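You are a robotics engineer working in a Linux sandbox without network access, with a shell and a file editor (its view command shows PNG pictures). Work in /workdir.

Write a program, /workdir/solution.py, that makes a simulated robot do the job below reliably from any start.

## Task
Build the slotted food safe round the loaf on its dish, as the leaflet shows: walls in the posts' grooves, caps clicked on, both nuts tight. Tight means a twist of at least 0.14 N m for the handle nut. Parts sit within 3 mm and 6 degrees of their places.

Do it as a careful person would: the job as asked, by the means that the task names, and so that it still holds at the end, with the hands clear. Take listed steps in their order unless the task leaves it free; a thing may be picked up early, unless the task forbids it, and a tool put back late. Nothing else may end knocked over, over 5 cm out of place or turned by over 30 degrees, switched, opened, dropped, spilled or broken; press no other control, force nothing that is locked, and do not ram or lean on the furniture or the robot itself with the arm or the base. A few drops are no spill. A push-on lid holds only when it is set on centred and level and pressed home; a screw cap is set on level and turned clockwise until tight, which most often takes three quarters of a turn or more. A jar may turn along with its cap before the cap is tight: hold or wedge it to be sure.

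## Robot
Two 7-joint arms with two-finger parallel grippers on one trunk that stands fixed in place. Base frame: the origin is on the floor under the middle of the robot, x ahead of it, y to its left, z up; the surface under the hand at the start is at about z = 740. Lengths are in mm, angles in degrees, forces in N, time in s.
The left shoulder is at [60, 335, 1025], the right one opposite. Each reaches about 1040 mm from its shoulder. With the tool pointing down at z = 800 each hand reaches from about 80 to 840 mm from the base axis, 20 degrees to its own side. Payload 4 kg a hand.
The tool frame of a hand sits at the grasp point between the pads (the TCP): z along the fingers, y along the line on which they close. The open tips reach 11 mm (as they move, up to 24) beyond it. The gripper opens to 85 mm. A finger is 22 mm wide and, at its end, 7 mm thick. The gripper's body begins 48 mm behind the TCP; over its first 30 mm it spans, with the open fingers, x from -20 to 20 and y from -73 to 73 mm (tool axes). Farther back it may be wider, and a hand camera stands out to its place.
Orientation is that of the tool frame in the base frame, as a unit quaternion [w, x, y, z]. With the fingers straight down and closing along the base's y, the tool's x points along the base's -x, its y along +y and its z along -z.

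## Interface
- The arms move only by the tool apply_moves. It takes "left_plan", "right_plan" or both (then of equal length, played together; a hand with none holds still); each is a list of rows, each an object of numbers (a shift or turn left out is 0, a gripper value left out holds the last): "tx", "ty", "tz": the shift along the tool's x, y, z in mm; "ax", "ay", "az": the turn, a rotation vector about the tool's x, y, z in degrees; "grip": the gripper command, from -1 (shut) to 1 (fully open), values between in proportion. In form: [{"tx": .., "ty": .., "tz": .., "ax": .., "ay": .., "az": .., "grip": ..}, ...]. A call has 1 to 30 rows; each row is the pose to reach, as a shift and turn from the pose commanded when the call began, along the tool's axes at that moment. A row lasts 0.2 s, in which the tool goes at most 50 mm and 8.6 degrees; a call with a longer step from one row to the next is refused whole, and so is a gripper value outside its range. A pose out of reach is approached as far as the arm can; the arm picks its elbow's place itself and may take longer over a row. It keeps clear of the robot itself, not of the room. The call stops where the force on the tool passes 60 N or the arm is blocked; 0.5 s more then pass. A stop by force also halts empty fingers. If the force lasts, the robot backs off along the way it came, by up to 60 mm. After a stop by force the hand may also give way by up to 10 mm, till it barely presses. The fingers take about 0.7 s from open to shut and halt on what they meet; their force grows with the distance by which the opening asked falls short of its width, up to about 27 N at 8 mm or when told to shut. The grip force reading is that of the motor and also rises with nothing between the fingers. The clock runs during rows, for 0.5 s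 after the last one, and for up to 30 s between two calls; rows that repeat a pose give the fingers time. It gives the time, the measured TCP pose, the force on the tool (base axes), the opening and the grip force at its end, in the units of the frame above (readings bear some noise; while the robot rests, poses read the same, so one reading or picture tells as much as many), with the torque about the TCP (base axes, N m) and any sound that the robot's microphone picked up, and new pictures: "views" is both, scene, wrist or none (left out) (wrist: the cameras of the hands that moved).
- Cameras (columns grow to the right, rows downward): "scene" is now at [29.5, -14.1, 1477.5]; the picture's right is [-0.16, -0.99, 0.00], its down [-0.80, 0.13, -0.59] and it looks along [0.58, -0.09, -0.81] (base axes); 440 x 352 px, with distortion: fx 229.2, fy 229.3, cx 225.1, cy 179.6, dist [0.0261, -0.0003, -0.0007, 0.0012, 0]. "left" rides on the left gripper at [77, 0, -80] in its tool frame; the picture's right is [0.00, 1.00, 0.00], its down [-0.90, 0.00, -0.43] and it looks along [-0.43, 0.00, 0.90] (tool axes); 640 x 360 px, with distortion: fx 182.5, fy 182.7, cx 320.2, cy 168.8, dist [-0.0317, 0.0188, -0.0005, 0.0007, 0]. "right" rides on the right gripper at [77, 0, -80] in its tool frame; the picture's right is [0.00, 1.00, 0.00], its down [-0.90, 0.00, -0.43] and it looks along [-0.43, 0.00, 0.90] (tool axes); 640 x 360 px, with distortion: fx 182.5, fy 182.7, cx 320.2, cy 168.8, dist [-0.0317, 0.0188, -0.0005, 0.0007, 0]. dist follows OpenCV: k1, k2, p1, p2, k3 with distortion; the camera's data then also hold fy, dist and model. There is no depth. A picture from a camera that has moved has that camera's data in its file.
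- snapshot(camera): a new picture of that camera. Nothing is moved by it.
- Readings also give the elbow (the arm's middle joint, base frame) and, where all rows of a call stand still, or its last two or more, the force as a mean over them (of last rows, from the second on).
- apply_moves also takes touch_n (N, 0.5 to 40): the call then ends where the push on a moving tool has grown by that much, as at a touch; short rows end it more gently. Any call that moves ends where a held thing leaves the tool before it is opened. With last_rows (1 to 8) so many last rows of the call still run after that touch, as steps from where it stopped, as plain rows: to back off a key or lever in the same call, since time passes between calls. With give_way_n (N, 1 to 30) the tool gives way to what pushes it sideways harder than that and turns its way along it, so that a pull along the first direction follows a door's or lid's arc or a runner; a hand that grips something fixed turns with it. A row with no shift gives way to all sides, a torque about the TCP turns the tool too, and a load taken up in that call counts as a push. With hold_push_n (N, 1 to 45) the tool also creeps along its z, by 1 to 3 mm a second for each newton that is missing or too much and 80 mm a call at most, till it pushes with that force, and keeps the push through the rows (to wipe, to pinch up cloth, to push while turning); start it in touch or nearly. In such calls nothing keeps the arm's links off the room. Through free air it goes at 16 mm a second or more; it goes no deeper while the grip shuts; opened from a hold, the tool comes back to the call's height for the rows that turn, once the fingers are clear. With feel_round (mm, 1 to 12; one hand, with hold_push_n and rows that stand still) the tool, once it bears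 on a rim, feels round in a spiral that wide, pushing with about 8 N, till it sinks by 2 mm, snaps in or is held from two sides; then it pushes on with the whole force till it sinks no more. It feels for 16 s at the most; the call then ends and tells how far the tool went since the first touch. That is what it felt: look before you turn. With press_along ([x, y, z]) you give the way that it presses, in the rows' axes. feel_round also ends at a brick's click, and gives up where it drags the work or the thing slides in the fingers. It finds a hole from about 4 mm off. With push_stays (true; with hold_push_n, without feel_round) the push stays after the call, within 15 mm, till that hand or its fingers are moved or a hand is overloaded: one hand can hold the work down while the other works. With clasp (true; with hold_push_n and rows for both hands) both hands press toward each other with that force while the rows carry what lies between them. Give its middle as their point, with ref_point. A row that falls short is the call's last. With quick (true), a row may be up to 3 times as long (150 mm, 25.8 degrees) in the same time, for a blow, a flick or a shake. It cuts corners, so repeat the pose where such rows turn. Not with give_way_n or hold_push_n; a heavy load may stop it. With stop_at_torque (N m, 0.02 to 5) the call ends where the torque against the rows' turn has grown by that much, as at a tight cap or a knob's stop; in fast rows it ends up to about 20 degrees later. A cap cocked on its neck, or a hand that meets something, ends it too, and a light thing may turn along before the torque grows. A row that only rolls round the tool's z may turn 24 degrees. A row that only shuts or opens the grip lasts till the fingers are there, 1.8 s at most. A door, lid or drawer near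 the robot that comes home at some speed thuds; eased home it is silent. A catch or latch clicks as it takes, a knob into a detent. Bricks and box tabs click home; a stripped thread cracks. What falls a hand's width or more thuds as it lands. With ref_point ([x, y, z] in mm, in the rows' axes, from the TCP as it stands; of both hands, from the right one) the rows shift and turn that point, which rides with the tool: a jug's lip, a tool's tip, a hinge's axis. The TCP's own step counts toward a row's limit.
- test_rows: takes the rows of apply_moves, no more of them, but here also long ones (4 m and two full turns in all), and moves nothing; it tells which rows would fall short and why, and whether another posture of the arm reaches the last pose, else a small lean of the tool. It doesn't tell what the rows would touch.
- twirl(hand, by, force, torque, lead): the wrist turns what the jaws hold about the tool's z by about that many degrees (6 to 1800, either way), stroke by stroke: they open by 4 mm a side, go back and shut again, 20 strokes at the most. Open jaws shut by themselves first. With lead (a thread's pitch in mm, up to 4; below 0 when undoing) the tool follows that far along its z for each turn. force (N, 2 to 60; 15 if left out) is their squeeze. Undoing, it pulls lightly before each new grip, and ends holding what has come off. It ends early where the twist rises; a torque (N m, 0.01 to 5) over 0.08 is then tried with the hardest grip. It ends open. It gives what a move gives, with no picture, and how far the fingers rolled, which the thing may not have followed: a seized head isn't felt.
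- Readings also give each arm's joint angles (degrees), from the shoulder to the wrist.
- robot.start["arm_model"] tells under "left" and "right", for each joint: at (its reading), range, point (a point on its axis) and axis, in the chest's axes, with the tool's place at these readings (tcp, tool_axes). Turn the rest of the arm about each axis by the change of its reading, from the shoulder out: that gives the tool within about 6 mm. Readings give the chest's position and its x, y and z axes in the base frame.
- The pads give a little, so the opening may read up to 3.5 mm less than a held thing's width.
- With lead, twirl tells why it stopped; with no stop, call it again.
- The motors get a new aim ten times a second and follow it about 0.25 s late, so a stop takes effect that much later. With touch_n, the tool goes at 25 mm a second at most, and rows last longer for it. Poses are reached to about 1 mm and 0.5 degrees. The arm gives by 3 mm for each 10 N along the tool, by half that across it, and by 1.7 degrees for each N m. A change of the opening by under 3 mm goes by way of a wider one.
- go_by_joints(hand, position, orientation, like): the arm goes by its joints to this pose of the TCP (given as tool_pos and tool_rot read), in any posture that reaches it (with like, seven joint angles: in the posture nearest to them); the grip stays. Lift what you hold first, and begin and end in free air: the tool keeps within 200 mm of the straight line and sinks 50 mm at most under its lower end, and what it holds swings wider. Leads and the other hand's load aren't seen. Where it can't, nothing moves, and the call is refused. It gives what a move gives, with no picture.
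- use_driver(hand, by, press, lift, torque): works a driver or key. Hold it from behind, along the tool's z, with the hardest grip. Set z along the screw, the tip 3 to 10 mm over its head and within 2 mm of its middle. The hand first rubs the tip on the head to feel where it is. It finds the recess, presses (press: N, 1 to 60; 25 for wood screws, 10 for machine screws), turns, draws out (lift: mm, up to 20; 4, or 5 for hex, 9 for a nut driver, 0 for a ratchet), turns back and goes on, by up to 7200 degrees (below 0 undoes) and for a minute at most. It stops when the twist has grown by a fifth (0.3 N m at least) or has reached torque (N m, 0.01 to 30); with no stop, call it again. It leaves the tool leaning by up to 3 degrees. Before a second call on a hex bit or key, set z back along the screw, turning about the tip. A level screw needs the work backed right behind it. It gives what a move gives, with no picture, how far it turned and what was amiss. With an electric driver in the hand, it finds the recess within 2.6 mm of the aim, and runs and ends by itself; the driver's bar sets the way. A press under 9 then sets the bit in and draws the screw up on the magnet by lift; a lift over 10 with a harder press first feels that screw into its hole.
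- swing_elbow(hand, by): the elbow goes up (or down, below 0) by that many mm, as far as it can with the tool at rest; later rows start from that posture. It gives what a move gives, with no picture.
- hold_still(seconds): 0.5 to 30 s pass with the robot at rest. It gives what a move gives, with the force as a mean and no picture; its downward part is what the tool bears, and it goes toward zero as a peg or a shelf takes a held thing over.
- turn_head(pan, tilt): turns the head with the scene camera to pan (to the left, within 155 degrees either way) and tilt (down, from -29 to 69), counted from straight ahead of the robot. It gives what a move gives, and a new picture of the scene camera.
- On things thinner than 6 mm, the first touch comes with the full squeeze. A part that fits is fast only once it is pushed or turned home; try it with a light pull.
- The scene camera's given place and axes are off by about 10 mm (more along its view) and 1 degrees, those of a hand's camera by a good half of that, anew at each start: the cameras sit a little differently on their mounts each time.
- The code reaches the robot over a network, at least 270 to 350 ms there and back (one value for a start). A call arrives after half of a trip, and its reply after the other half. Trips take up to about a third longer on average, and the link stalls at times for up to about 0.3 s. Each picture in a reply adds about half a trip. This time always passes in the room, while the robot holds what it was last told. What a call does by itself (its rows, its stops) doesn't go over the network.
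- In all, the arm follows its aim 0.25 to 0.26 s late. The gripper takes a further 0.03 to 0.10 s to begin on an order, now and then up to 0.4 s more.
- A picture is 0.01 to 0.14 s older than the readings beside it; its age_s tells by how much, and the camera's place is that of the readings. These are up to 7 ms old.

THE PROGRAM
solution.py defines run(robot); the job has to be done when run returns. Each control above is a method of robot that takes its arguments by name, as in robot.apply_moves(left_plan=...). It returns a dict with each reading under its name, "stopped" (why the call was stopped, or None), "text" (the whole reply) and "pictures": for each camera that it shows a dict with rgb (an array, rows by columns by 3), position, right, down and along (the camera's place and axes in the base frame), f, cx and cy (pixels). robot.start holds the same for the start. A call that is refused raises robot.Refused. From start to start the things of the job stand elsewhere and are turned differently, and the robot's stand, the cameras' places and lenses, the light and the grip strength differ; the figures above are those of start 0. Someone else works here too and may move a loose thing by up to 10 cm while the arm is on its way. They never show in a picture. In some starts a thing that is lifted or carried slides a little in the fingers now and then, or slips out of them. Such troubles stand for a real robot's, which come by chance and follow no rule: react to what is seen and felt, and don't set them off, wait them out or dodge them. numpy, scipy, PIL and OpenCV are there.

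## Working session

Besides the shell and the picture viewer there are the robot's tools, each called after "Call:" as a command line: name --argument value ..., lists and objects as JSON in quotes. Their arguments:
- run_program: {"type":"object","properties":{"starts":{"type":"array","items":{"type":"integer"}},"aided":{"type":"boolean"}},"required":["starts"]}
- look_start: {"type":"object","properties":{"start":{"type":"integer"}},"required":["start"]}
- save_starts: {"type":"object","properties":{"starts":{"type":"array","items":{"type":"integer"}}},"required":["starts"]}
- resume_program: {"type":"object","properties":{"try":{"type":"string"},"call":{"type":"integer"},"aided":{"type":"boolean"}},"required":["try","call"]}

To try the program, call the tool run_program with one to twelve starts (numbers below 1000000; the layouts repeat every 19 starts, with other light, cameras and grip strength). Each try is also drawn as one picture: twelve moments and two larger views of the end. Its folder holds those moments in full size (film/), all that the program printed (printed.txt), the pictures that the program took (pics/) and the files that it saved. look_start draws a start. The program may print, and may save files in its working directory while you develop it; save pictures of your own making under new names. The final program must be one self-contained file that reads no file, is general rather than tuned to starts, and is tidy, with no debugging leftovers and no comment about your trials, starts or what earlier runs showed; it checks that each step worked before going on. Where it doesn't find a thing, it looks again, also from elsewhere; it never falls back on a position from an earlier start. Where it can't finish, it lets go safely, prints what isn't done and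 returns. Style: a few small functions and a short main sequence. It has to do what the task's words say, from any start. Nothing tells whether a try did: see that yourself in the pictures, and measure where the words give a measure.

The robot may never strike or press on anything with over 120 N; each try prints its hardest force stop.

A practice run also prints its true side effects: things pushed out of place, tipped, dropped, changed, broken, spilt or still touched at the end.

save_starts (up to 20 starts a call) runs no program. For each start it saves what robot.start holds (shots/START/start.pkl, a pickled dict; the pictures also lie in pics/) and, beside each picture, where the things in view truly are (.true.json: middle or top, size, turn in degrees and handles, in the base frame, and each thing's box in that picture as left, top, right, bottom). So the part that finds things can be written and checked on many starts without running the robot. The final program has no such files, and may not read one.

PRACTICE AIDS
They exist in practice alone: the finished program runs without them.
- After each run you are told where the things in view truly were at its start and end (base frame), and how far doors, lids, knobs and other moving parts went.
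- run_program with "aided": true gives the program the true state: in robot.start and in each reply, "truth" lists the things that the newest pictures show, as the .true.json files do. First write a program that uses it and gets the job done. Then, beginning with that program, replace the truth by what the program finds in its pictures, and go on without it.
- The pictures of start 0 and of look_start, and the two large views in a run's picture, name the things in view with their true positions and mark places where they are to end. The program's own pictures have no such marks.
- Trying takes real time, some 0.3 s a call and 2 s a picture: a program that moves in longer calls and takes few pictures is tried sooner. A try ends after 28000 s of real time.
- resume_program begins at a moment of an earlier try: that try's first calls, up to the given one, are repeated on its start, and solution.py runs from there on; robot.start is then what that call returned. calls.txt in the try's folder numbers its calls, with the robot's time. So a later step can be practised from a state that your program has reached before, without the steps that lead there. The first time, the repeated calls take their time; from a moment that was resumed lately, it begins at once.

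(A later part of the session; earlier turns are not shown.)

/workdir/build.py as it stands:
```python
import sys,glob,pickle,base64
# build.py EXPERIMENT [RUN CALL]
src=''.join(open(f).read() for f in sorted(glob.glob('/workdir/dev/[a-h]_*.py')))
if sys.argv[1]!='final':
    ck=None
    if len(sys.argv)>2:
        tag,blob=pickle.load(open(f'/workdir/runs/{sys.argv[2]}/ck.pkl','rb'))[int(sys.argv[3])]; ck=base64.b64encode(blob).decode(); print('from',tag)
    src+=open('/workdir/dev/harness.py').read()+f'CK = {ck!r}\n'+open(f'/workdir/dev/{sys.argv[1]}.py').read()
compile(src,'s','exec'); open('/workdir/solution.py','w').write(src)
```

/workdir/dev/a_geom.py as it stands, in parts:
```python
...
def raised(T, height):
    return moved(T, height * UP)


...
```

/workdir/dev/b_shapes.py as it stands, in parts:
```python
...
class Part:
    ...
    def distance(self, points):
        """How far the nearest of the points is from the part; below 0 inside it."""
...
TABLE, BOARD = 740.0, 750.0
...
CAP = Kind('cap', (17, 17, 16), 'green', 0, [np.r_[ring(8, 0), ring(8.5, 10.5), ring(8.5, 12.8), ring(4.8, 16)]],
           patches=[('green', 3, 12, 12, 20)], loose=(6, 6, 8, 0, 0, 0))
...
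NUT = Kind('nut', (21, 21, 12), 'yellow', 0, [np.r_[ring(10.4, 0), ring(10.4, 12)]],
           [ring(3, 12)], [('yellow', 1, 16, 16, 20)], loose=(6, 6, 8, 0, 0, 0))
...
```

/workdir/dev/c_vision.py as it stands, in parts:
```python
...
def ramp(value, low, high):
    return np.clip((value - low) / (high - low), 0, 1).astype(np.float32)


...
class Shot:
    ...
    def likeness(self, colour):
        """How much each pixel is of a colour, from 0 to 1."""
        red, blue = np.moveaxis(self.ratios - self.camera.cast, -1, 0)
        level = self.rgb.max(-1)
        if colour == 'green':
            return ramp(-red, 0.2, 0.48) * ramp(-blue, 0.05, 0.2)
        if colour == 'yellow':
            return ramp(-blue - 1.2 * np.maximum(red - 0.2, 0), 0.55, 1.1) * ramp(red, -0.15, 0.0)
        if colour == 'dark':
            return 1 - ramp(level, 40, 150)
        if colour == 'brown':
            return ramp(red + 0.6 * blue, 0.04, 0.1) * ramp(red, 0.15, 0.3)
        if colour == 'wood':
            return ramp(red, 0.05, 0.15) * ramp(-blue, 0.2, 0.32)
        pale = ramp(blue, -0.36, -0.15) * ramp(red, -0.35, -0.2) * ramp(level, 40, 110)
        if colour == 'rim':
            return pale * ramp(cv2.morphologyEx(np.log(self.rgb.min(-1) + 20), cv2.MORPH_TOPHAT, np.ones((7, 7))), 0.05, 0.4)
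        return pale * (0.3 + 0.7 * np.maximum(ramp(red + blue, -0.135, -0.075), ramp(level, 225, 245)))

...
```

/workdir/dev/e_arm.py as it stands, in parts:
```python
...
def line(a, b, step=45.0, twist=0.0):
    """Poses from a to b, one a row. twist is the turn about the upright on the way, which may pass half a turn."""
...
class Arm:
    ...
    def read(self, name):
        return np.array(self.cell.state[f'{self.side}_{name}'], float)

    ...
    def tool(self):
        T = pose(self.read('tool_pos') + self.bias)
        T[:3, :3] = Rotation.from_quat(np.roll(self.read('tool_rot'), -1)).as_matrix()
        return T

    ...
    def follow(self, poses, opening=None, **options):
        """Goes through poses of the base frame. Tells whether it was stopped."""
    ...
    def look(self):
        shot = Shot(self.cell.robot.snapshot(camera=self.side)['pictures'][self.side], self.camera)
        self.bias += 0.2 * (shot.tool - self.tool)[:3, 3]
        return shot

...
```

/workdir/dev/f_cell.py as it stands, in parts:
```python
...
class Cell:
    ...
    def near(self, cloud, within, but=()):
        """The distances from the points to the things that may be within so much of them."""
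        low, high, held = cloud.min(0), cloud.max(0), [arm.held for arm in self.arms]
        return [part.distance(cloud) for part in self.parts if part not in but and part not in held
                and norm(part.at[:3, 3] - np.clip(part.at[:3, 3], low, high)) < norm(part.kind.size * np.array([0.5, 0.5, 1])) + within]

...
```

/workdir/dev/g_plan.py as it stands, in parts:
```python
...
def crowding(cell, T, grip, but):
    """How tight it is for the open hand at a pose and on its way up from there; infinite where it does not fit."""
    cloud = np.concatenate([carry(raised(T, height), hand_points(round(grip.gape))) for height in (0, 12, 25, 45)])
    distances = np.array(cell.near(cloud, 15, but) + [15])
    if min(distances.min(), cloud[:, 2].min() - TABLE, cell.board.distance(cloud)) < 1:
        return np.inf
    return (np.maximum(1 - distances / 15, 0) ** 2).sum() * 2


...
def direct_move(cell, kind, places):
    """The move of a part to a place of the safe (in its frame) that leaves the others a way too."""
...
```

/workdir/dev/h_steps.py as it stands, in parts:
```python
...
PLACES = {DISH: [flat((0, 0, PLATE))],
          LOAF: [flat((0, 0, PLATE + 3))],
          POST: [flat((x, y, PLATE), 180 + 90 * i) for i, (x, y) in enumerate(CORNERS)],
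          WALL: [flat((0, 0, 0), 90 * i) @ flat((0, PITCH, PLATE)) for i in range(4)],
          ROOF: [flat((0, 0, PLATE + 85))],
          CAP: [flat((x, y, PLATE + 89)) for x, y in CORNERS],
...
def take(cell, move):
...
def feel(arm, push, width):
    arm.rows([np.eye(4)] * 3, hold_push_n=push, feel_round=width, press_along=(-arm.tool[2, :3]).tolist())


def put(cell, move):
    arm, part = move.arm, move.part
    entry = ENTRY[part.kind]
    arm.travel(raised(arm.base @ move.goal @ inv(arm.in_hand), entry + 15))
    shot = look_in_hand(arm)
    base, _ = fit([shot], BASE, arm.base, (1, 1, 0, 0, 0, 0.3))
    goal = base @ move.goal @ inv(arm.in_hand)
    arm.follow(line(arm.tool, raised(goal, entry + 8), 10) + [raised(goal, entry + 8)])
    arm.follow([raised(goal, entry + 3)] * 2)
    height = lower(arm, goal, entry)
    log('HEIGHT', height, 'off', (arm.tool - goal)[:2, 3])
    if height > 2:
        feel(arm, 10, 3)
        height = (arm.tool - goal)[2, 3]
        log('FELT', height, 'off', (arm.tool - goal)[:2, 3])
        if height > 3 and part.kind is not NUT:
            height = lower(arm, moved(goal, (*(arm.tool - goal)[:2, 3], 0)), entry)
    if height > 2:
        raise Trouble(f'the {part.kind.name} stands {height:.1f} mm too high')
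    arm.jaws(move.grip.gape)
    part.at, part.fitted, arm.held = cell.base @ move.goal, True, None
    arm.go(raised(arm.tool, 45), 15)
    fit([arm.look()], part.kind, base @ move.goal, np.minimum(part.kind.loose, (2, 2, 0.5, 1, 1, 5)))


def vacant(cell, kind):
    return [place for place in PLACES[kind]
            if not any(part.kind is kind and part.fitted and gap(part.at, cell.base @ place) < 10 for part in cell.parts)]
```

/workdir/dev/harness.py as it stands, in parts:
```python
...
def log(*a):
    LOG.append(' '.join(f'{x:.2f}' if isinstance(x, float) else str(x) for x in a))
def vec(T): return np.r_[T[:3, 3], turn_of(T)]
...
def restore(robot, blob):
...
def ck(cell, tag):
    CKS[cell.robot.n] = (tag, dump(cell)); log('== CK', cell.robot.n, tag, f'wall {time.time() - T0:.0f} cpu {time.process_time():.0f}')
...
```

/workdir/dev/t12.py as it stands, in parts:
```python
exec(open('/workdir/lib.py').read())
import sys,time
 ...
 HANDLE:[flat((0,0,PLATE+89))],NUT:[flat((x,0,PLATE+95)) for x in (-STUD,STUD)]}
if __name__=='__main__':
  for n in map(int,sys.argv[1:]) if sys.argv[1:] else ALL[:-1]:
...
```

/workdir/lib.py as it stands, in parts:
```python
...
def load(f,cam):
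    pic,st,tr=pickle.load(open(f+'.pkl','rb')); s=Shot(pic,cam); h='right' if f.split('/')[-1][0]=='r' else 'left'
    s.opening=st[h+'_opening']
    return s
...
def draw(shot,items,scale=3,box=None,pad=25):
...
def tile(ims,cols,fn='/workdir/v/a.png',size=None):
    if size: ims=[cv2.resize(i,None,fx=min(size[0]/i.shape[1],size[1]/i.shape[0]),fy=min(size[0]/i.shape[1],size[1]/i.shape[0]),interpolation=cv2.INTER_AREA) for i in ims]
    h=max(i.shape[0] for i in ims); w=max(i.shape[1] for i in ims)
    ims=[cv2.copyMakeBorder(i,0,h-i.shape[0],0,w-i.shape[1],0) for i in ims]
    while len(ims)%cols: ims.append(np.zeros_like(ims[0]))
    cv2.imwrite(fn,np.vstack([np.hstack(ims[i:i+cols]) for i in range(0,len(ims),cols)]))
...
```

```bash
cd /workdir && cat > short.sh <<'E'
#!/bin/bash
# short.sh RUN : the log without plain moves
sed -e 's/ M \[[^]]*\]//' -e 's/stopped in row \([0-9]*\) ([a-z]* hand): TOUCH/TOUCH@\1/' -e "s/{'touch_n': /{t/" -e 's/  */ /g' -e 's/\[ /[/g' -e 's/ \]/]/g' /workdir/runs/$1/log.txt | grep -v -E '^#[0-9]+ look' | cut -c1-${2:-260}
E
chmod +x short.sh; ./short.sh 012_start10 330 | grep -v -E "^#[0-9]+ t[0-9]+ apply . [0-9]+ \[.* op [0-9.]+ [0-9.]+ $" | head -150
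```

```text
MOVE dish left 1.25 [316.29 -229.98 750.15 0. 0. 165.88] -> [0. 0. 12. 0. 0. 180.] lean 0.00
 fit dish share 0.75 shift [1.68 0.47 -0.24] turn [0. 0. 0.07] at [317.98 -229.51 749.91] yaw 165.94
#31 t69 apply l 3 {t6} [307.4 -267.7 780.2] F [0.1 0.4 -0.3] op 17.20 0.20 
 fit dish share 0.69 shift [0.11 -0.62 -0.24] turn [0.26 0.6 0.05] at [525.17 -69.29 782.19] yaw 89.69
 fit base share 0.68 shift [-0.18 -0.24 0.] turn [0. 0. -0.02] at [522.15 -69.58 750.] yaw -90.03
#38 t82 apply l 7 {t6} [482.7 -69. 792.8] F [0.1 0.7 0.1] op 4.10 35.80 TOUCH@7
HEIGHT 0.41 off [0.61 -0.66]
 fit dish share 0.94 shift [0.75 0.38 -0.02] turn [0. 0. 0.19] at [522.89 -69.2 761.98] yaw 90.16
== CK 41 dish wall 40 cpu 1
MOVE loaf right 1.48 [348.43 -479.57 749.1 1.15 0.32 111.43] -> [0. 0. 15. 0. 0. 0.] lean 10.00
 fit loaf share 0.63 shift [0.69 3.18 -0.17] turn [1.09 -1.76 0.8] at [349.12 -476.39 748.93] yaw 112.26
#46 t102 apply r 4 {t6} [349.3 -479. 786.3] F [0.1 0.4 -0.1] op 70.30 0.00 
 fit loaf share 0.47 shift [-0.11 2.36 -1.71] turn [-0.11 -0.16 0.26] at [519.86 -67.43 792.49] yaw -89.68
 fit base share 0.70 shift [-0.33 0.54 -0.] turn [0. 0. -0.11] at [521.54 -69.4 750.] yaw -89.94
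#53 t118 apply r 12 {t6} [522.4 -69.3 805.7] F [0.1 1.4 0.1] op 51.80 25.00 TOUCH@12
HEIGHT 1.36 off [0.41 0.72]
 fit loaf share 0.59 shift [0.73 -0.59 0.33] turn [1.37 -0.79 -0.2] at [522.27 -69.99 765.33] yaw -90.14
== CK 56 loaf wall 88 cpu 2
MOVE post right 0.04 [336.68 30.9 748.96 0. 0. -89.57] -> [75. 75. 12. 0. 0. 180.] lean 0.00
 fit post share 0.89 shift [-0.33 -0.78 0.16] turn [0. 0. -0.46] at [336.35 30.11 749.12] yaw -90.03
#60 t129 apply r 3 {t6} [336.9 29.7 827.7] F [1. 0.3 -0.2] op 33.10 0.10 
 fit post share 0.60 shift [0.84 0.18 -0.89] turn [-1.22 -0.45 0.12] at [598.54 -144.15 874.76] yaw 90.29
 fit base share 0.63 shift [-0.04 1.79 -0.] turn [0. 0. -0.19] at [521.83 -68.15 750.] yaw -90.02
#68 t150 apply r 28 {t6} [596.9 -144.7 840.] F [0.7 0.2 0.8] op 20.20 38.60 TOUCH@28
HEIGHT -1.59 off [0.01 0.23]
 fit post share 0.38 shift [-0.36 -4.93 -0.06] turn [0. 0. -1.39] at [596.43 -148.12 761.94] yaw 88.59
== CK 71 post wall 147 cpu 2
MOVE post left 0.04 [336.57 -27.82 749.57 -0. -0. -179.9] -> [-75. -75. 12. 0. 0. -0.] lean 0.00
 fit post share 0.59 shift [0.92 0.3 -0.05] turn [0. 0. 0.41] at [337.48 -27.52 749.52] yaw -179.48
#77 t171 apply l 4 {t6} [337.3 -28.1 828.8] F [0. -1.2 -0.6] op 32.50 0.10 
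 fit post share 0.95 shift [-0.49 0.26 -1.25] turn [0.27 -1.6 0.12] at [445.97 5.8 873.69] yaw -89.63
 fit base share 0.82 shift [-0.25 0.08 0.] turn [0. 0. 0.11] at [522.08 -69.26 750.] yaw -89.90
#84 t188 apply l 28 {t6} [449.3 5.7 841.] F [0.1 -0.6 1.] op 20.00 38.00 TOUCH@28
HEIGHT -1.76 off [-0.48 0.37]
 fit post share 0.77 shift [1.33 0.35 -0.04] turn [0. 0. -0.89] at [448.28 5.96 761.96] yaw -90.79
== CK 87 post wall 205 cpu 3
MOVE post left 0.07 [336.97 -143.54 750.2 0. 0. 1.4] -> [75. -75. 12. 0. 0. 90.] lean 0.00
 fit post share 0.39 shift [0.48 -0.61 -0.1] turn [0. 0. 0.4] at [337.45 -144.15 750.1] yaw 1.80
#91 t199 apply l 4 {t6} [337.7 -144.2 828.8] F [-0.5 -0.5 -0.5] op 32.80 0.20 
 fit post share 0.44 shift [-0.56 0.75 0.7] turn [-3.64 0.6 0.01] at [446.89 -142.67 875.85] yaw -0.10
 fit base share 0.58 shift [1.23 0.65 0.] turn [0. 0. -0.86] at [523.56 -68.69 750.] yaw -90.87
#98 t211 apply l 28 {t6} [447.2 -148.9 914.2] F [-0.1 0.3 -2.7] op 20.30 38.60 TOUCH@11
HEIGHT 74.19 off [0.24 -0.59]
#99 t222 apply l 3 {'hold_push_n': 10, 'feel_round': 3, 'press_along': [0.0565879712082961, 0.008079427044292924, 0.9983649254521939]} [447.1 -146.8 841.] F [-0.1 2.2 5.3] op 20.10 39.20 the left tool went since the first touch=[-0.3, 2.7, -73.2]
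 TEXT left joints allow a turn about the tool's z of: [170.0, -240.0] | the left tool went since the first touch: [-0.3, 2.7, -73.2]
FELT 0.99 off [0.14 1.51]
 fit post share 0.24 shift [1.21 -6.59 -0.13] turn [0. 0. -1.16] at [448.64 -149.13 761.87] yaw -2.04
== CK 102 post wall 290 cpu 4
MOVE post left 0.25 [336.72 -85.69 749.73 0. 0. 89.72] -> [-75. 75. 12. -0. -0. -90.] lean 0.00
 fit post share 0.41 shift [0.73 -4.19 -0.17] turn [0. 0. 0.37] at [337.44 -89.88 749.56] yaw 90.09
#106 t232 apply l 4 {t6} [337.7 -90.2 828.5] F [-0.2 -1. -0.2] op 32.90 0.10 
 fit post share 0.73 shift [-3.76 -0.15 -0.79] turn [0.14 0.93 -0.03] at [594.26 5.6 872.7] yaw 179.78
 fit base share 0.60 shift [-1.25 -0.55 0.] turn [0. 0. 0.2] at [521.07 -69.88 750.] yaw -89.82
#113 t244 apply l 28 {t6} [597.6 5.8 943.] F [0.1 0.4 1.2] op 20.20 39.10 TOUCH@4
HEIGHT 100.75 off [-0.6 0.57]
#114 t257 apply l 3 {'hold_push_n': 10, 'feel_round': 3, 'press_along': [-0.015990848658896564, -0.004031709716900385, 0.9998640097912955]} [601.2 4.6 862.9] F [0. -1. -1.1] op 20.20 38.70 the left tool went since the first touch=[3.5, -1.2, -80.0]
 TEXT left joints allow a turn about the tool's z of: [230.0, -160.0] | the left tool went since the first touch: [3.5, -1.2, -80.0]
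FELT 20.65 off [3. -0.63]
#115 t260 apply l 10 {t6} [601.2 4.8 844.] F [0.6 0.1 1.6] op 20.20 38.50 TOUCH@10
 fit post share 0.56 shift [7.78 -1.13 -0.44] turn [0. 0. 3.47] at [603.62 4.22 761.56] yaw -176.35
== CK 118 post wall 367 cpu 4
MOVE wall left 0.04 [451.76 270.1 750. 2.08 2.1 89.9] -> [-75. 0. 12. 0. 0. 90.] lean 0.00
 fit wall share 1.00 shift [-0.03 -0.17 0.] turn [-0.01 -0.03 -0.14] at [451.73 269.93 750.] yaw 89.78
#122 t272 apply l 4 {t6} [455.7 269.6 833.6] F [0.3 -1.3 0.2] op 16.10 0.00 
 fit wall share 0.71 shift [1.18 -0.02 -0.01] turn [0.03 -0.29 -0.12] at [522.76 5.44 861.55] yaw -0.22
 fit base share 0.63 shift [0.44 -0.33 0.] turn [0. 0. -0.04] at [522.77 -69.67 750.] yaw -90.06
#129 t288 apply l 26 {t6} [523. 4.1 845.9] F [-0.2 0.6 4.6] op 2.50 34.00 
HEIGHT -0.11 off [0.35 -0.9]
 fit wall share 0.94 shift [0.48 0.87 0.] turn [1.22 -0. -0.15] at [523.32 6.2 762.] yaw -0.21
== CK 132 wall wall 419 cpu 5
MOVE wall left 0.25 [406.94 270.58 750. 2.05 2.06 89.95] -> [-0. -75. 12. 0. 0. 180.] lean 0.00
 fit wall share 0.97 shift [0.49 -0.08 -0.02] turn [0. -0.12 0.02] at [407.43 270.5 749.98] yaw 89.99
#136 t300 apply l 4 {t6} [411.4 270.4 834.5] F [-0.5 -1.2 -1.4] op 15.80 0.00 
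 fit wall share 0.75 shift [0.32 0.13 0.15] turn [0.16 -0.17 -0.09] at [447.96 -68.91 859.62] yaw 89.77
 fit base share 0.74 shift [0.53 -1.27 0.] turn [0. 0. -0.03] at [522.86 -70.61 750.] yaw -90.04
#143 t316 apply l 26 {t6} [447.6 -70.7 846.7] F [-1. 0.2 5.3] op 2.70 34.00 
HEIGHT 0.08 off [-0.14 -0.22]
 fit wall share 0.94 shift [0.31 -5.04 0.] turn [-0. -0.22 -0.11] at [448.17 -75.6 762.] yaw 89.85
== CK 146 wall wall 472 cpu 5
MOVE wall right 0.41 [361.79 270.76 750. 2.16 2.18 89.89] -> [0. 75. 12. 0. 0. 180.] lean 10.00
 fit wall share 1.00 shift [-0.36 -0.49 0.02] turn [0. -0.08 0.07] at [361.43 270.27 750.02] yaw 89.97
#151 t336 apply r 4 {t6} [366.2 268.4 834.2] F [-0.2 0. -1.4] op 15.80 0.00 
 fit wall share 0.39 shift [-0.08 -0.55 -0.39] turn [-0.54 -0.02 0.17] at [595.74 -69.8 859.64] yaw 90.18
 fit base share 0.45 shift [-0.87 0.47 -0.] turn [0. 0. -0.11] at [521. -69.47 750.] yaw -89.94
#158 t353 apply r 26 {t6} [597. -71.8 846.3] F [-0.1 -0.1 -0.5] op 2.70 33.70 TOUCH@26
HEIGHT -0.09 off [0.58 -0.17]
 fit wall share 0.98 shift [-0.17 -1.99 0.] turn [-0. 0.31 0.06] at [595.83 -71.39 762.] yaw 90.11
== CK 161 wall wall 531 cpu 6
MOVE wall right 0.42 [317.82 270.84 750. 1.57 1.58 89.8] -> [75. -0. 12. 0. 0. 90.] lean 0.00
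 fit wall share 1.00 shift [-1.78 -0.72 0.06] turn [0.01 0.99 0.15] at [316.04 270.12 750.06] yaw 89.96
#165 t364 apply r 4 {t6} [320.9 269.8 834.6] F [0.5 0.9 0.1] op 16.00 0.00 
 fit wall share 0.63 shift [0.07 0.09 0.21] turn [-0. 0.18 0.] at [522.24 -145.5 861.41] yaw 0.15
 fit base share 0.38 shift [1.14 1.04 -0.] turn [0. 0. -0.26] at [523.01 -68.9 750.] yaw -90.10
#172 t380 apply r 26 {t6} [522.8 -144.4 847.2] F [-0.6 -0.6 0.8] op 2.80 33.90 TOUCH@26
HEIGHT 0.42 off [-0.03 -0.28]
 fit wall share 0.89 shift [-0.52 0.82 0.] turn [0.86 -0. -0.19] at [522.36 -143.08 762.] yaw -0.29
== CK 175 wall wall 578 cpu 6
MOVE roof right 0.20 [535.16 -313.67 750.58 0.48 0.23 22.55] -> [0. 0. 97. 0. 0. 0.] lean 0.00
 fit roof share 0.92 shift [-0.36 0.06 -1.03] turn [-0.42 -0.41 -0.02] at [534.8 -313.61 749.55] yaw 22.53
#179 t391 apply r 4 {t6} [535.8 -314.2 780.] F [0.4 -0.1 -0.2] op 26.70 0.10 
 fit roof share 0.59 shift [0.18 0.37 0.17] turn [0.02 0.23 0.13] at [522.7 -69.09 876.] yaw -89.67
 fit base share 0.00 shift [0. 0. -0.] turn [0. 0. -0.] at [521.87 -69.94 750.] yaw -89.83
#186 t406 apply r 13 {t6} [521.8 -70.6 877.7] F [-0.2 -0.1 -1.1] op 13.80 39.00 TOUCH@13
HEIGHT -0.22 off [-0.17 0.17]
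 fit roof share 0.67 shift [0.3 0.24 0.17] turn [0.04 0.01 -0.27] at [522.17 -69.71 847.17] yaw -90.11
== CK 189 roof wall 620 cpu 7
MOVE cap left 1.48 [683.59 192.71 740. 0. 0. 0.] -> [-75. -75. 101. 0. 0. 0.] lean 0.00
 fit cap share 1.00 shift [-0.72 0.5 0.01] turn [0. 0. 0.] at [682.86 193.22 740.01] yaw 0.00
#196 t429 apply l 4 {t6} [682.4 193.4 768.3] F [-0.8 -0.8 -0.1] op 30.20 0.10 
 fit cap share 0.53 shift [-0.24 -0.11 -0.11] turn [0. 0.44 -0.] at [446.41 4.66 874.26] yaw -90.32
 fit base share 0.00 shift [-0. -0. 0.] turn [0. 0. 0.] at [522.33 -69.34 750.] yaw -90.01
#203 t442 apply l 10 {t6} [448.4 5.3 880.9] F [-0.4 -0.7 0.8] op 16.60 39.10 TOUCH@10
HEIGHT 1.38 off [0.62 -0.28]
 fit cap share 0.69 shift [-0.31 0.01 0.] turn [0. 0. 0.] at [447.04 5.69 851.] yaw -90.01
== CK 206 cap wall 679 cpu 8
MOVE cap left 1.55 [713.22 296.63 740. 0. 0. 0.] -> [75. -75. 101. 0. 0. 0.] lean 0.00
 fit cap share 1.00 shift [0.33 0.2 0.02] turn [0. 0. 0.] at [713.55 296.83 740.02] yaw 0.00
#210 t454 apply l 3 {t6} [714.5 296.2 769.2] F [-0.8 0.4 -0.1] op 30.70 0.10 
 fit cap share 0.30 shift [-0.01 -0.12 -0.25] turn [0.09 0.05 -0.] at [449.88 -146.26 873.07] yaw -89.65
 fit base share 0.34 shift [0.13 -1.31 0.] turn [0. 0. -0.02] at [522.45 -70.65 750.] yaw -90.04
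#217 t468 apply l 10 {t6} [447.1 -146.2 882.1] F [-0.1 0.1 0.8] op 16.80 39.00 TOUCH@10
HEIGHT 1.35 off [-0.23 0.48]
 fit cap share 0.71 shift [0.16 1.63 0.05] turn [0. 0. -0.] at [447.56 -143.97 851.05] yaw -90.04
== CK 220 cap wall 724 cpu 9
MOVE cap right 2.51 [509.18 240.58 750. 0. 0. 0.] -> [75. 75. 101. 0. 0. 165.] lean 12.00
 fit cap share 0.73 shift [-0.66 -1.92 0.02] turn [0. 0. 0.] at [508.52 238.66 750.02] yaw 0.00
#225 t488 apply r 4 {t6} [506.3 235. 777.6] F [0.3 0.2 -0.4] op 30.40 0.00 
 fit cap share 0.74 shift [-0.44 0.21 0.31] turn [0.96 1.02 0.] at [598.35 -145.06 876.05] yaw 75.09
 fit base share 0.00 shift [0. 0. -0.] turn [0. 0. -0.] at [521.87 -69.94 750.] yaw -89.83
#232 t501 apply r 10 {t6} [599.6 -147.2 880.6] F [0.3 0.7 1.7] op 16.60 38.90 TOUCH@10
HEIGHT 1.97 off [-0.86 0.49]
 fit cap share 0.91 shift [0.05 -0.3 0.04] turn [0. 0. 0.] at [597.14 -145.02 851.04] yaw 75.17
== CK 235 cap wall 775 cpu 9
MOVE cap left 3.87 [404.41 383.73 740. 0. 0. 0.] -> [-75. 75. 101. 0. 0. 180.] lean 12.00
 fit cap share 0.87 shift [-0.23 -1.77 0.01] turn [0. 0. 0.] at [404.18 381.96 740.01] yaw 0.00
#240 t516 apply l 3 {t6} [404. 385.3 770.7] F [-0.6 0.8 0.2] op 29.60 0.10 TOUCH@3
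Traceback (most recent call last):
 File "solution.py", line 887, in run
 try: experiment(cell)
 ~~~~~~~~~~^^^^^^
 File "solution.py", line 904, in experiment
 take(cell,m); put(cell,m); ck(cell,kind.name)
 ~~~~^^^^^^^^
 File "solution.py", line 762, in take
 raise Trouble(f'the fingers met something at the {part.kind.name}')
<run_path>.Trouble: the fingers met something at the cap

== CK 240 end wall 791 cpu 10
```

```bash
cd /workdir && grep -E "look" runs/012_start10/log.txt | awk '{printf "%s ", $1}'; head -3 runs/012_start10/calls.txt; tail -2 runs/012_start10/calls.txt; cat > dev/show.py <<'E'
exec(open('/workdir/lib.py').read()); exec(open('/workdir/dev/harness.py').read())
import sys
class Rb: start={}; n=0
def shots_of(run):
    out={}
    for n,side,pic,truth,blob in pickle.load(open(f'/workdir/runs/{run}/pics.pkl','rb')):
        cell=restore(Rb(),blob); arm=cell.arms[side=='left']; s=Shot(pic,arm.camera); s.cell,s.arm,s.truth=cell,arm,truth; out[n]=s
    return out
if __name__=='__main__':
    S=shots_of(sys.argv[1]); ims=[]
    for n in map(int,sys.argv[2:]):
        s=S[n]; items=[(s.arm.held.kind,s.tool@s.arm.in_hand)] if s.arm.held else []
        im=draw(s,items,2)[100:,340:940]; im=(255*(im/255.)**0.7).astype(np.uint8); cv2.putText(im,str(n),(5,25),0,0.8,(255,255,0),2); ims.append(im)
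    tile(ims,min(len(ims),3))
E
python3 dev/show.py 012_start10 58 65 89 95 104 110
```

```text
#29 #35 #41 #44 #50 #56 #58 #65 #71 #75 #81 #87 #89 #95 #102 #104 #110 #118 #120 #126 #132 #134 #140 #146 #149 #155 #161 #163 #169 #175 #177 #183 #189 #194 #200 #206 #208 #214 #220 #223 #229 #235 #238 1 3.8 s go_by_joints
2 7.4 s go_by_joints
3 11.0 s apply_moves
239 514.6 s apply_moves
240 516.2 s apply_moves
```

View /workdir/v/a.png

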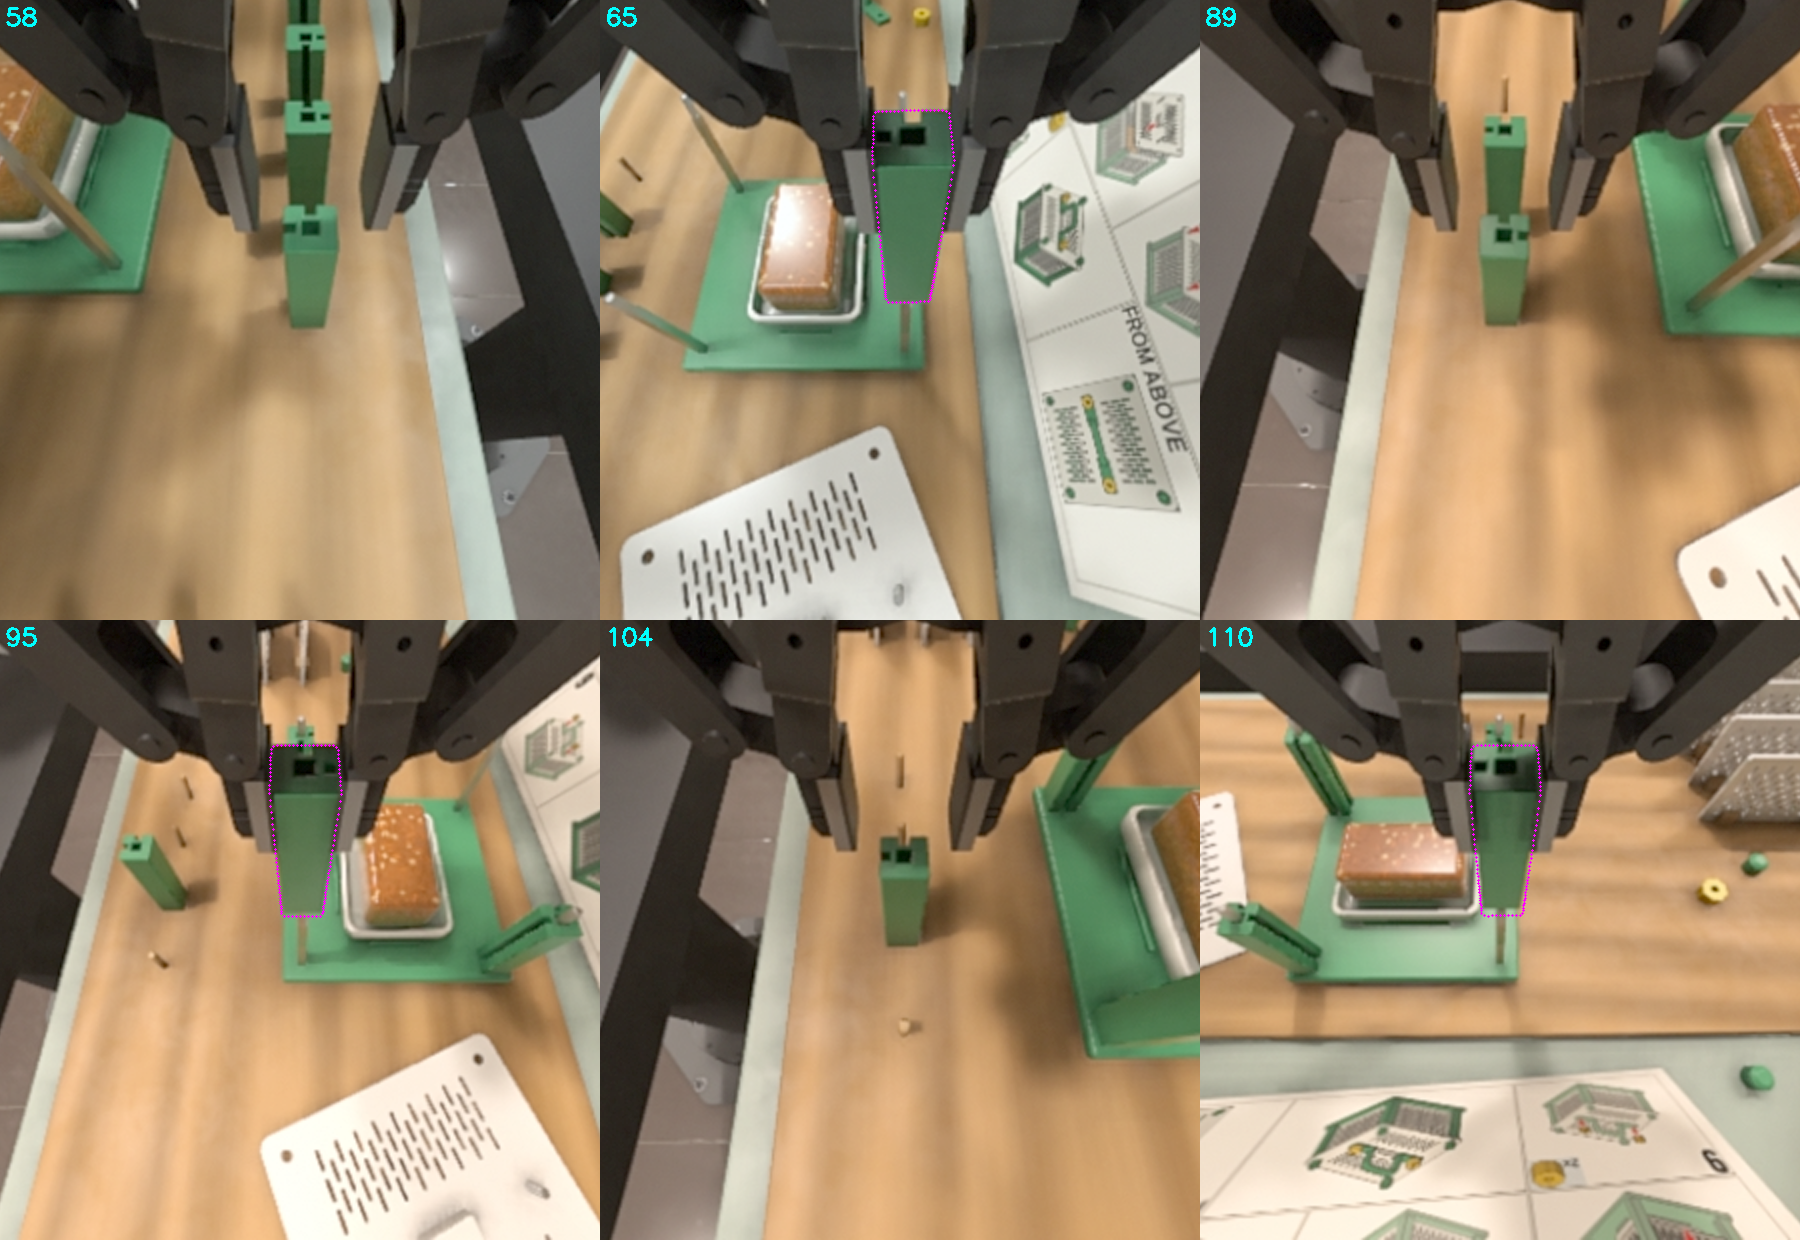

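```bash
cd /workdir && cat > /tmp/q.py <<'E'
exec(open('/workdir/dev/show.py').read().split("if __name__")[0])
S=shots_of('012_start10'); ims=[]
for n in (58,65,89,95,104,110):
    s=S[n]; red,blue=np.moveaxis(s.ratios-s.camera.cast,-1,0)
    row=[s.likeness('green'),np.clip(-red+0.4,0,1),np.clip(-blue+0.2,0,1)]
    ims.append(np.vstack([(r[::-1,::-1][60:260,190:450]*255).astype(np.uint8) for r in row]))
    p=s.cell.parts; 
    print(n,s.camera.cast,[ (round(float(red[::-1,::-1][v,318]),2),round(float(blue[::-1,::-1][v,318]),2)) for v in range(150,240,10)])
cv2.imwrite('v/a.png',np.hstack(ims))
E
python3 /tmp/q.py
```

```text
58 [-0.02  0.  ] [(-0.44, -0.67), (-0.63, -0.38), (-0.69, -0.41), (-0.48, -0.49), (-0.46, -0.5), (-0.41, -0.52), (-0.37, -0.49), (0.3, -0.41), (0.29, -0.44)]
65 [-0.02  0.  ] [(-0.52, -0.42), (-0.52, -0.42), (-0.5, -0.42), (-0.46, -0.41), (-0.4, -0.36), (-0.36, -0.35), (-0.48, -0.35), (-0.49, -0.36), (-0.57, -0.37)]
89 [ 0.08 -0.06] [(-0.48, -0.54), (-0.36, -0.28), (-0.57, -0.44), (-0.43, -0.5), (-0.33, -0.53), (-0.26, -0.52), (-0.18, -0.5), (0.25, -0.38), (0.23, -0.37)]
95 [ 0.08 -0.06] [(-0.45, -0.46), (-0.43, -0.44), (-0.4, -0.43), (-0.37, -0.42), (-0.34, -0.41), (-0.27, -0.36), (-0.36, -0.38), (-0.39, -0.37), (-0.29, -0.44)]
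104 [ 0.08 -0.06] [(0.27, -0.47), (-0.04, -0.45), (-0.67, -0.52), (-0.44, -0.53), (-0.32, -0.54), (-0.24, -0.54), (-0.16, -0.51), (0.26, -0.4), (0.25, -0.4)]
110 [ 0.08 -0.06] [(-0.48, -0.38), (-0.49, -0.42), (-0.47, -0.43), (-0.44, -0.41), (-0.43, -0.43), (-0.1, -0.22), (-0.2, -0.3), (-0.27, -0.34), (-0.3, -0.38)]
```

View /workdir/v/a.png

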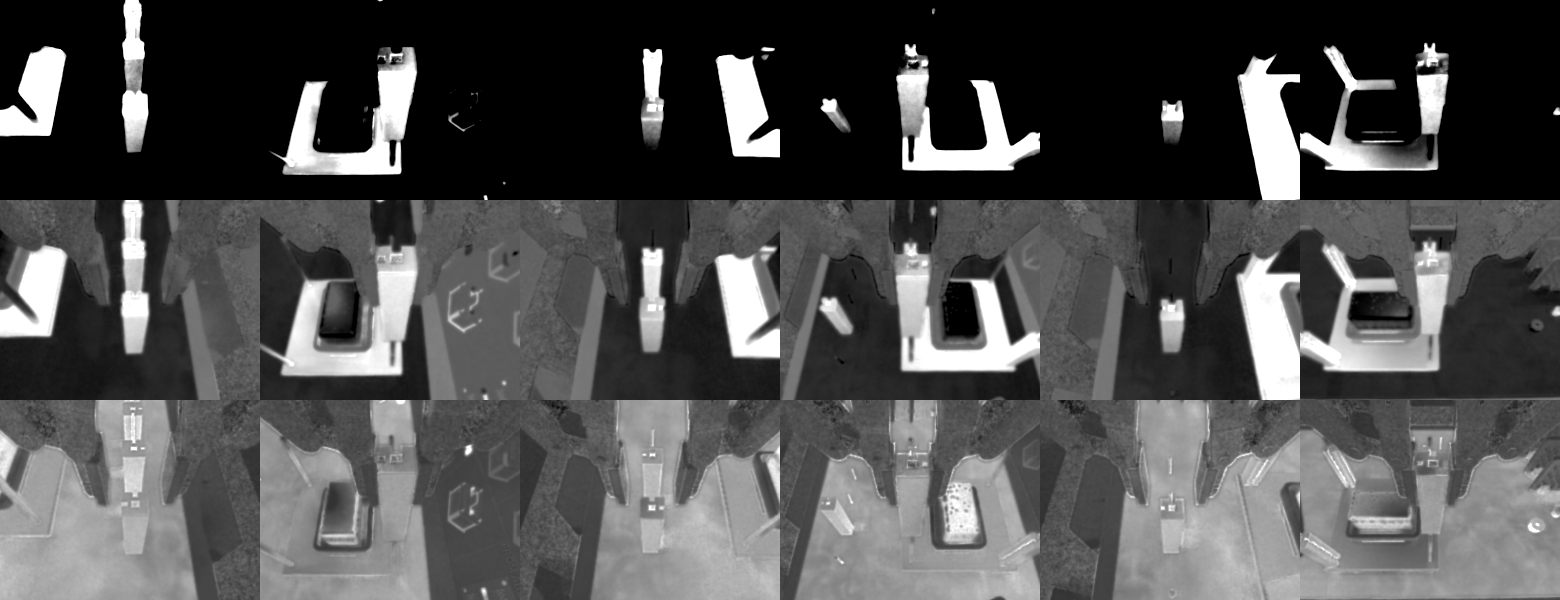

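```bash
cd /workdir && python3 - <<'E'
s=open('dev/c_vision.py').read()
s=s.replace("return ramp(-red, 0.2, 0.48) * ramp(-blue, 0.05, 0.2)","return ramp(-red - blue, 0.3, 0.75) * ramp(-red, 0.02, 0.2)")
open('dev/c_vision.py','w').write(s)
s=open('dev/g_plan.py').read()
s=s.replace("""    distances = np.array(cell.near(cloud, 15, but) + [15])
    if min(distances.min(), cloud[:, 2].min() - TABLE, cell.board.distance(cloud)) < 1:
""","""    sunk = cloud[cloud[:, 2] < BOARD + 1]
    distances = np.array(cell.near(cloud, 15, but) + [cell.board.distance(sunk) if len(sunk) else 15])
    if min(distances.min(), cloud[:, 2].min() - TABLE) < 1:
""")
open('dev/g_plan.py','w').write(s)
s=open('dev/h_steps.py').read()
s=s.replace("""    if height > 2:
        feel(arm, 10, 3)""","""    if height > {CAP: 4, NUT: 99}.get(part.kind, 2):
        feel(arm, 10, 3)""").replace("""    if height > 2:
        raise""","""    if part.kind is NUT:
        return
    if part.kind is CAP:
        for push in (12, 20, 30, 40):
            arm.follow(line(arm.tool, raised(arm.tool, -16), 2), touch_n=push)
            log('PRESS', push, (arm.tool - goal)[:3, 3], cell.state['text'][-200:].replace('\\n', ' | '))
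            if 'click' in cell.state['text']:
                break
        height = 0
    if height > 2:
        raise""")
open('dev/h_steps.py','w').write(s)
E
cat > dev/x2.py <<'E'
def experiment(cell):
    for kind in PLACES:
        while vacant(cell,kind):
            m=direct_move(cell,kind,vacant(cell,kind))
            log('MOVE',kind.name,m.arm.side,m.cost,vec(m.part.at),'->',vec(m.goal),'lean',m.grip.cost*25)
            take(cell,m); put(cell,m); ck(cell,kind.name)
            if kind is NUT: m.arm.look(); return
E
python3 build.py x2 012_start10 189
```

```text
from roof
```

Call:
resume_program --try "012_start10" --call 189 --aided true

```text
start 10: the program ran to its end; ended at 540 s after 65 calls; force stops 0; side effects: none; picture: runs/013_start10/film.png
truly, at the start (base frame, mm): cake dish middle [317.0, -230.0, 758.0], turned -14.0 degrees; carrot cake loaf middle [349.0, -479.0, 770.0], turned -68.0 degrees; corner post middle [337.0, 30.0, 792.0], turned -90.0 degrees; corner post middle [337.0, -28.0, 792.0], turned -180.0 degrees; corner post middle [337.0, -86.0, 792.0], turned 90.0 degrees; corner post middle [337.0, -144.0, 792.0], turned 0.0 degrees; slotted wall middle [319.0, 270.0, 792.0], turned -90.0 degrees; slotted wall middle [364.0, 270.0, 792.0], turned -90.0 degrees; slotted wall middle [409.0, 270.0, 792.0], turned -90.0 degrees; slotted wall middle [454.0, 270.0, 792.0], turned -90.0 degrees; slotted roof middle [535.0, -314.0, 761.0], turned 23.0 degrees; bow handle middle [537.0, 348.0, 776.0], turned -56.0 degrees; rod cap middle [509.0, 238.0, 758.0], turned 6.0 degrees; rod cap middle [404.0, 382.0, 748.0], turned -136.0 degrees; rod cap middle [683.0, 192.0, 748.0], turned 96.0 degrees;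 rod cap middle [713.0, 296.0, 748.0], turned -26.0 degrees
truly, at the end (base frame, mm): cake dish middle [538.0, -202.0, 770.0], turned -100.0 degrees; carrot cake loaf middle [537.0, -207.0, 786.0], turned 82.0 degrees; corner post middle [597.0, -287.0, 804.0], turned 80.0 degrees; corner post middle [476.0, -113.0, 804.0], turned -100.0 degrees; corner post middle [624.0, -139.0, 804.0], turned 167.0 degrees; corner post middle [450.0, -260.0, 804.0], turned -10.0 degrees; slotted wall middle [558.0, -7.0, 751.0], turned -98.0 degrees; slotted wall middle [610.0, -64.0, 798.0], turned -89.0 degrees; slotted wall middle [410.0, 270.0, 792.0], turned -90.0 degrees; slotted wall middle [564.0, -134.0, 792.0], turned 128.0 degrees; slotted roof middle [514.0, -399.0, 761.0], turned 3.0 degrees; bow handle middle [537.0, 348.0, 776.0], turned -56.0 degrees; rod cap middle [479.0, 137.0, 758.0], turned 133.0 degrees; handle nut middle [536.0, 191.0, 756.0], turned -116.0 degrees; handle nut middle [625.0, 290.0, 756.0], turned -160.0 degrees; food safe board middle [462.0, -70.0, 760.0], turned -90.0 degrees
EXC Trouble('the left hand did not get through: stopped in row 20 (left hand): the held thing left the tool; the commanded pose is now the measured one')
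```

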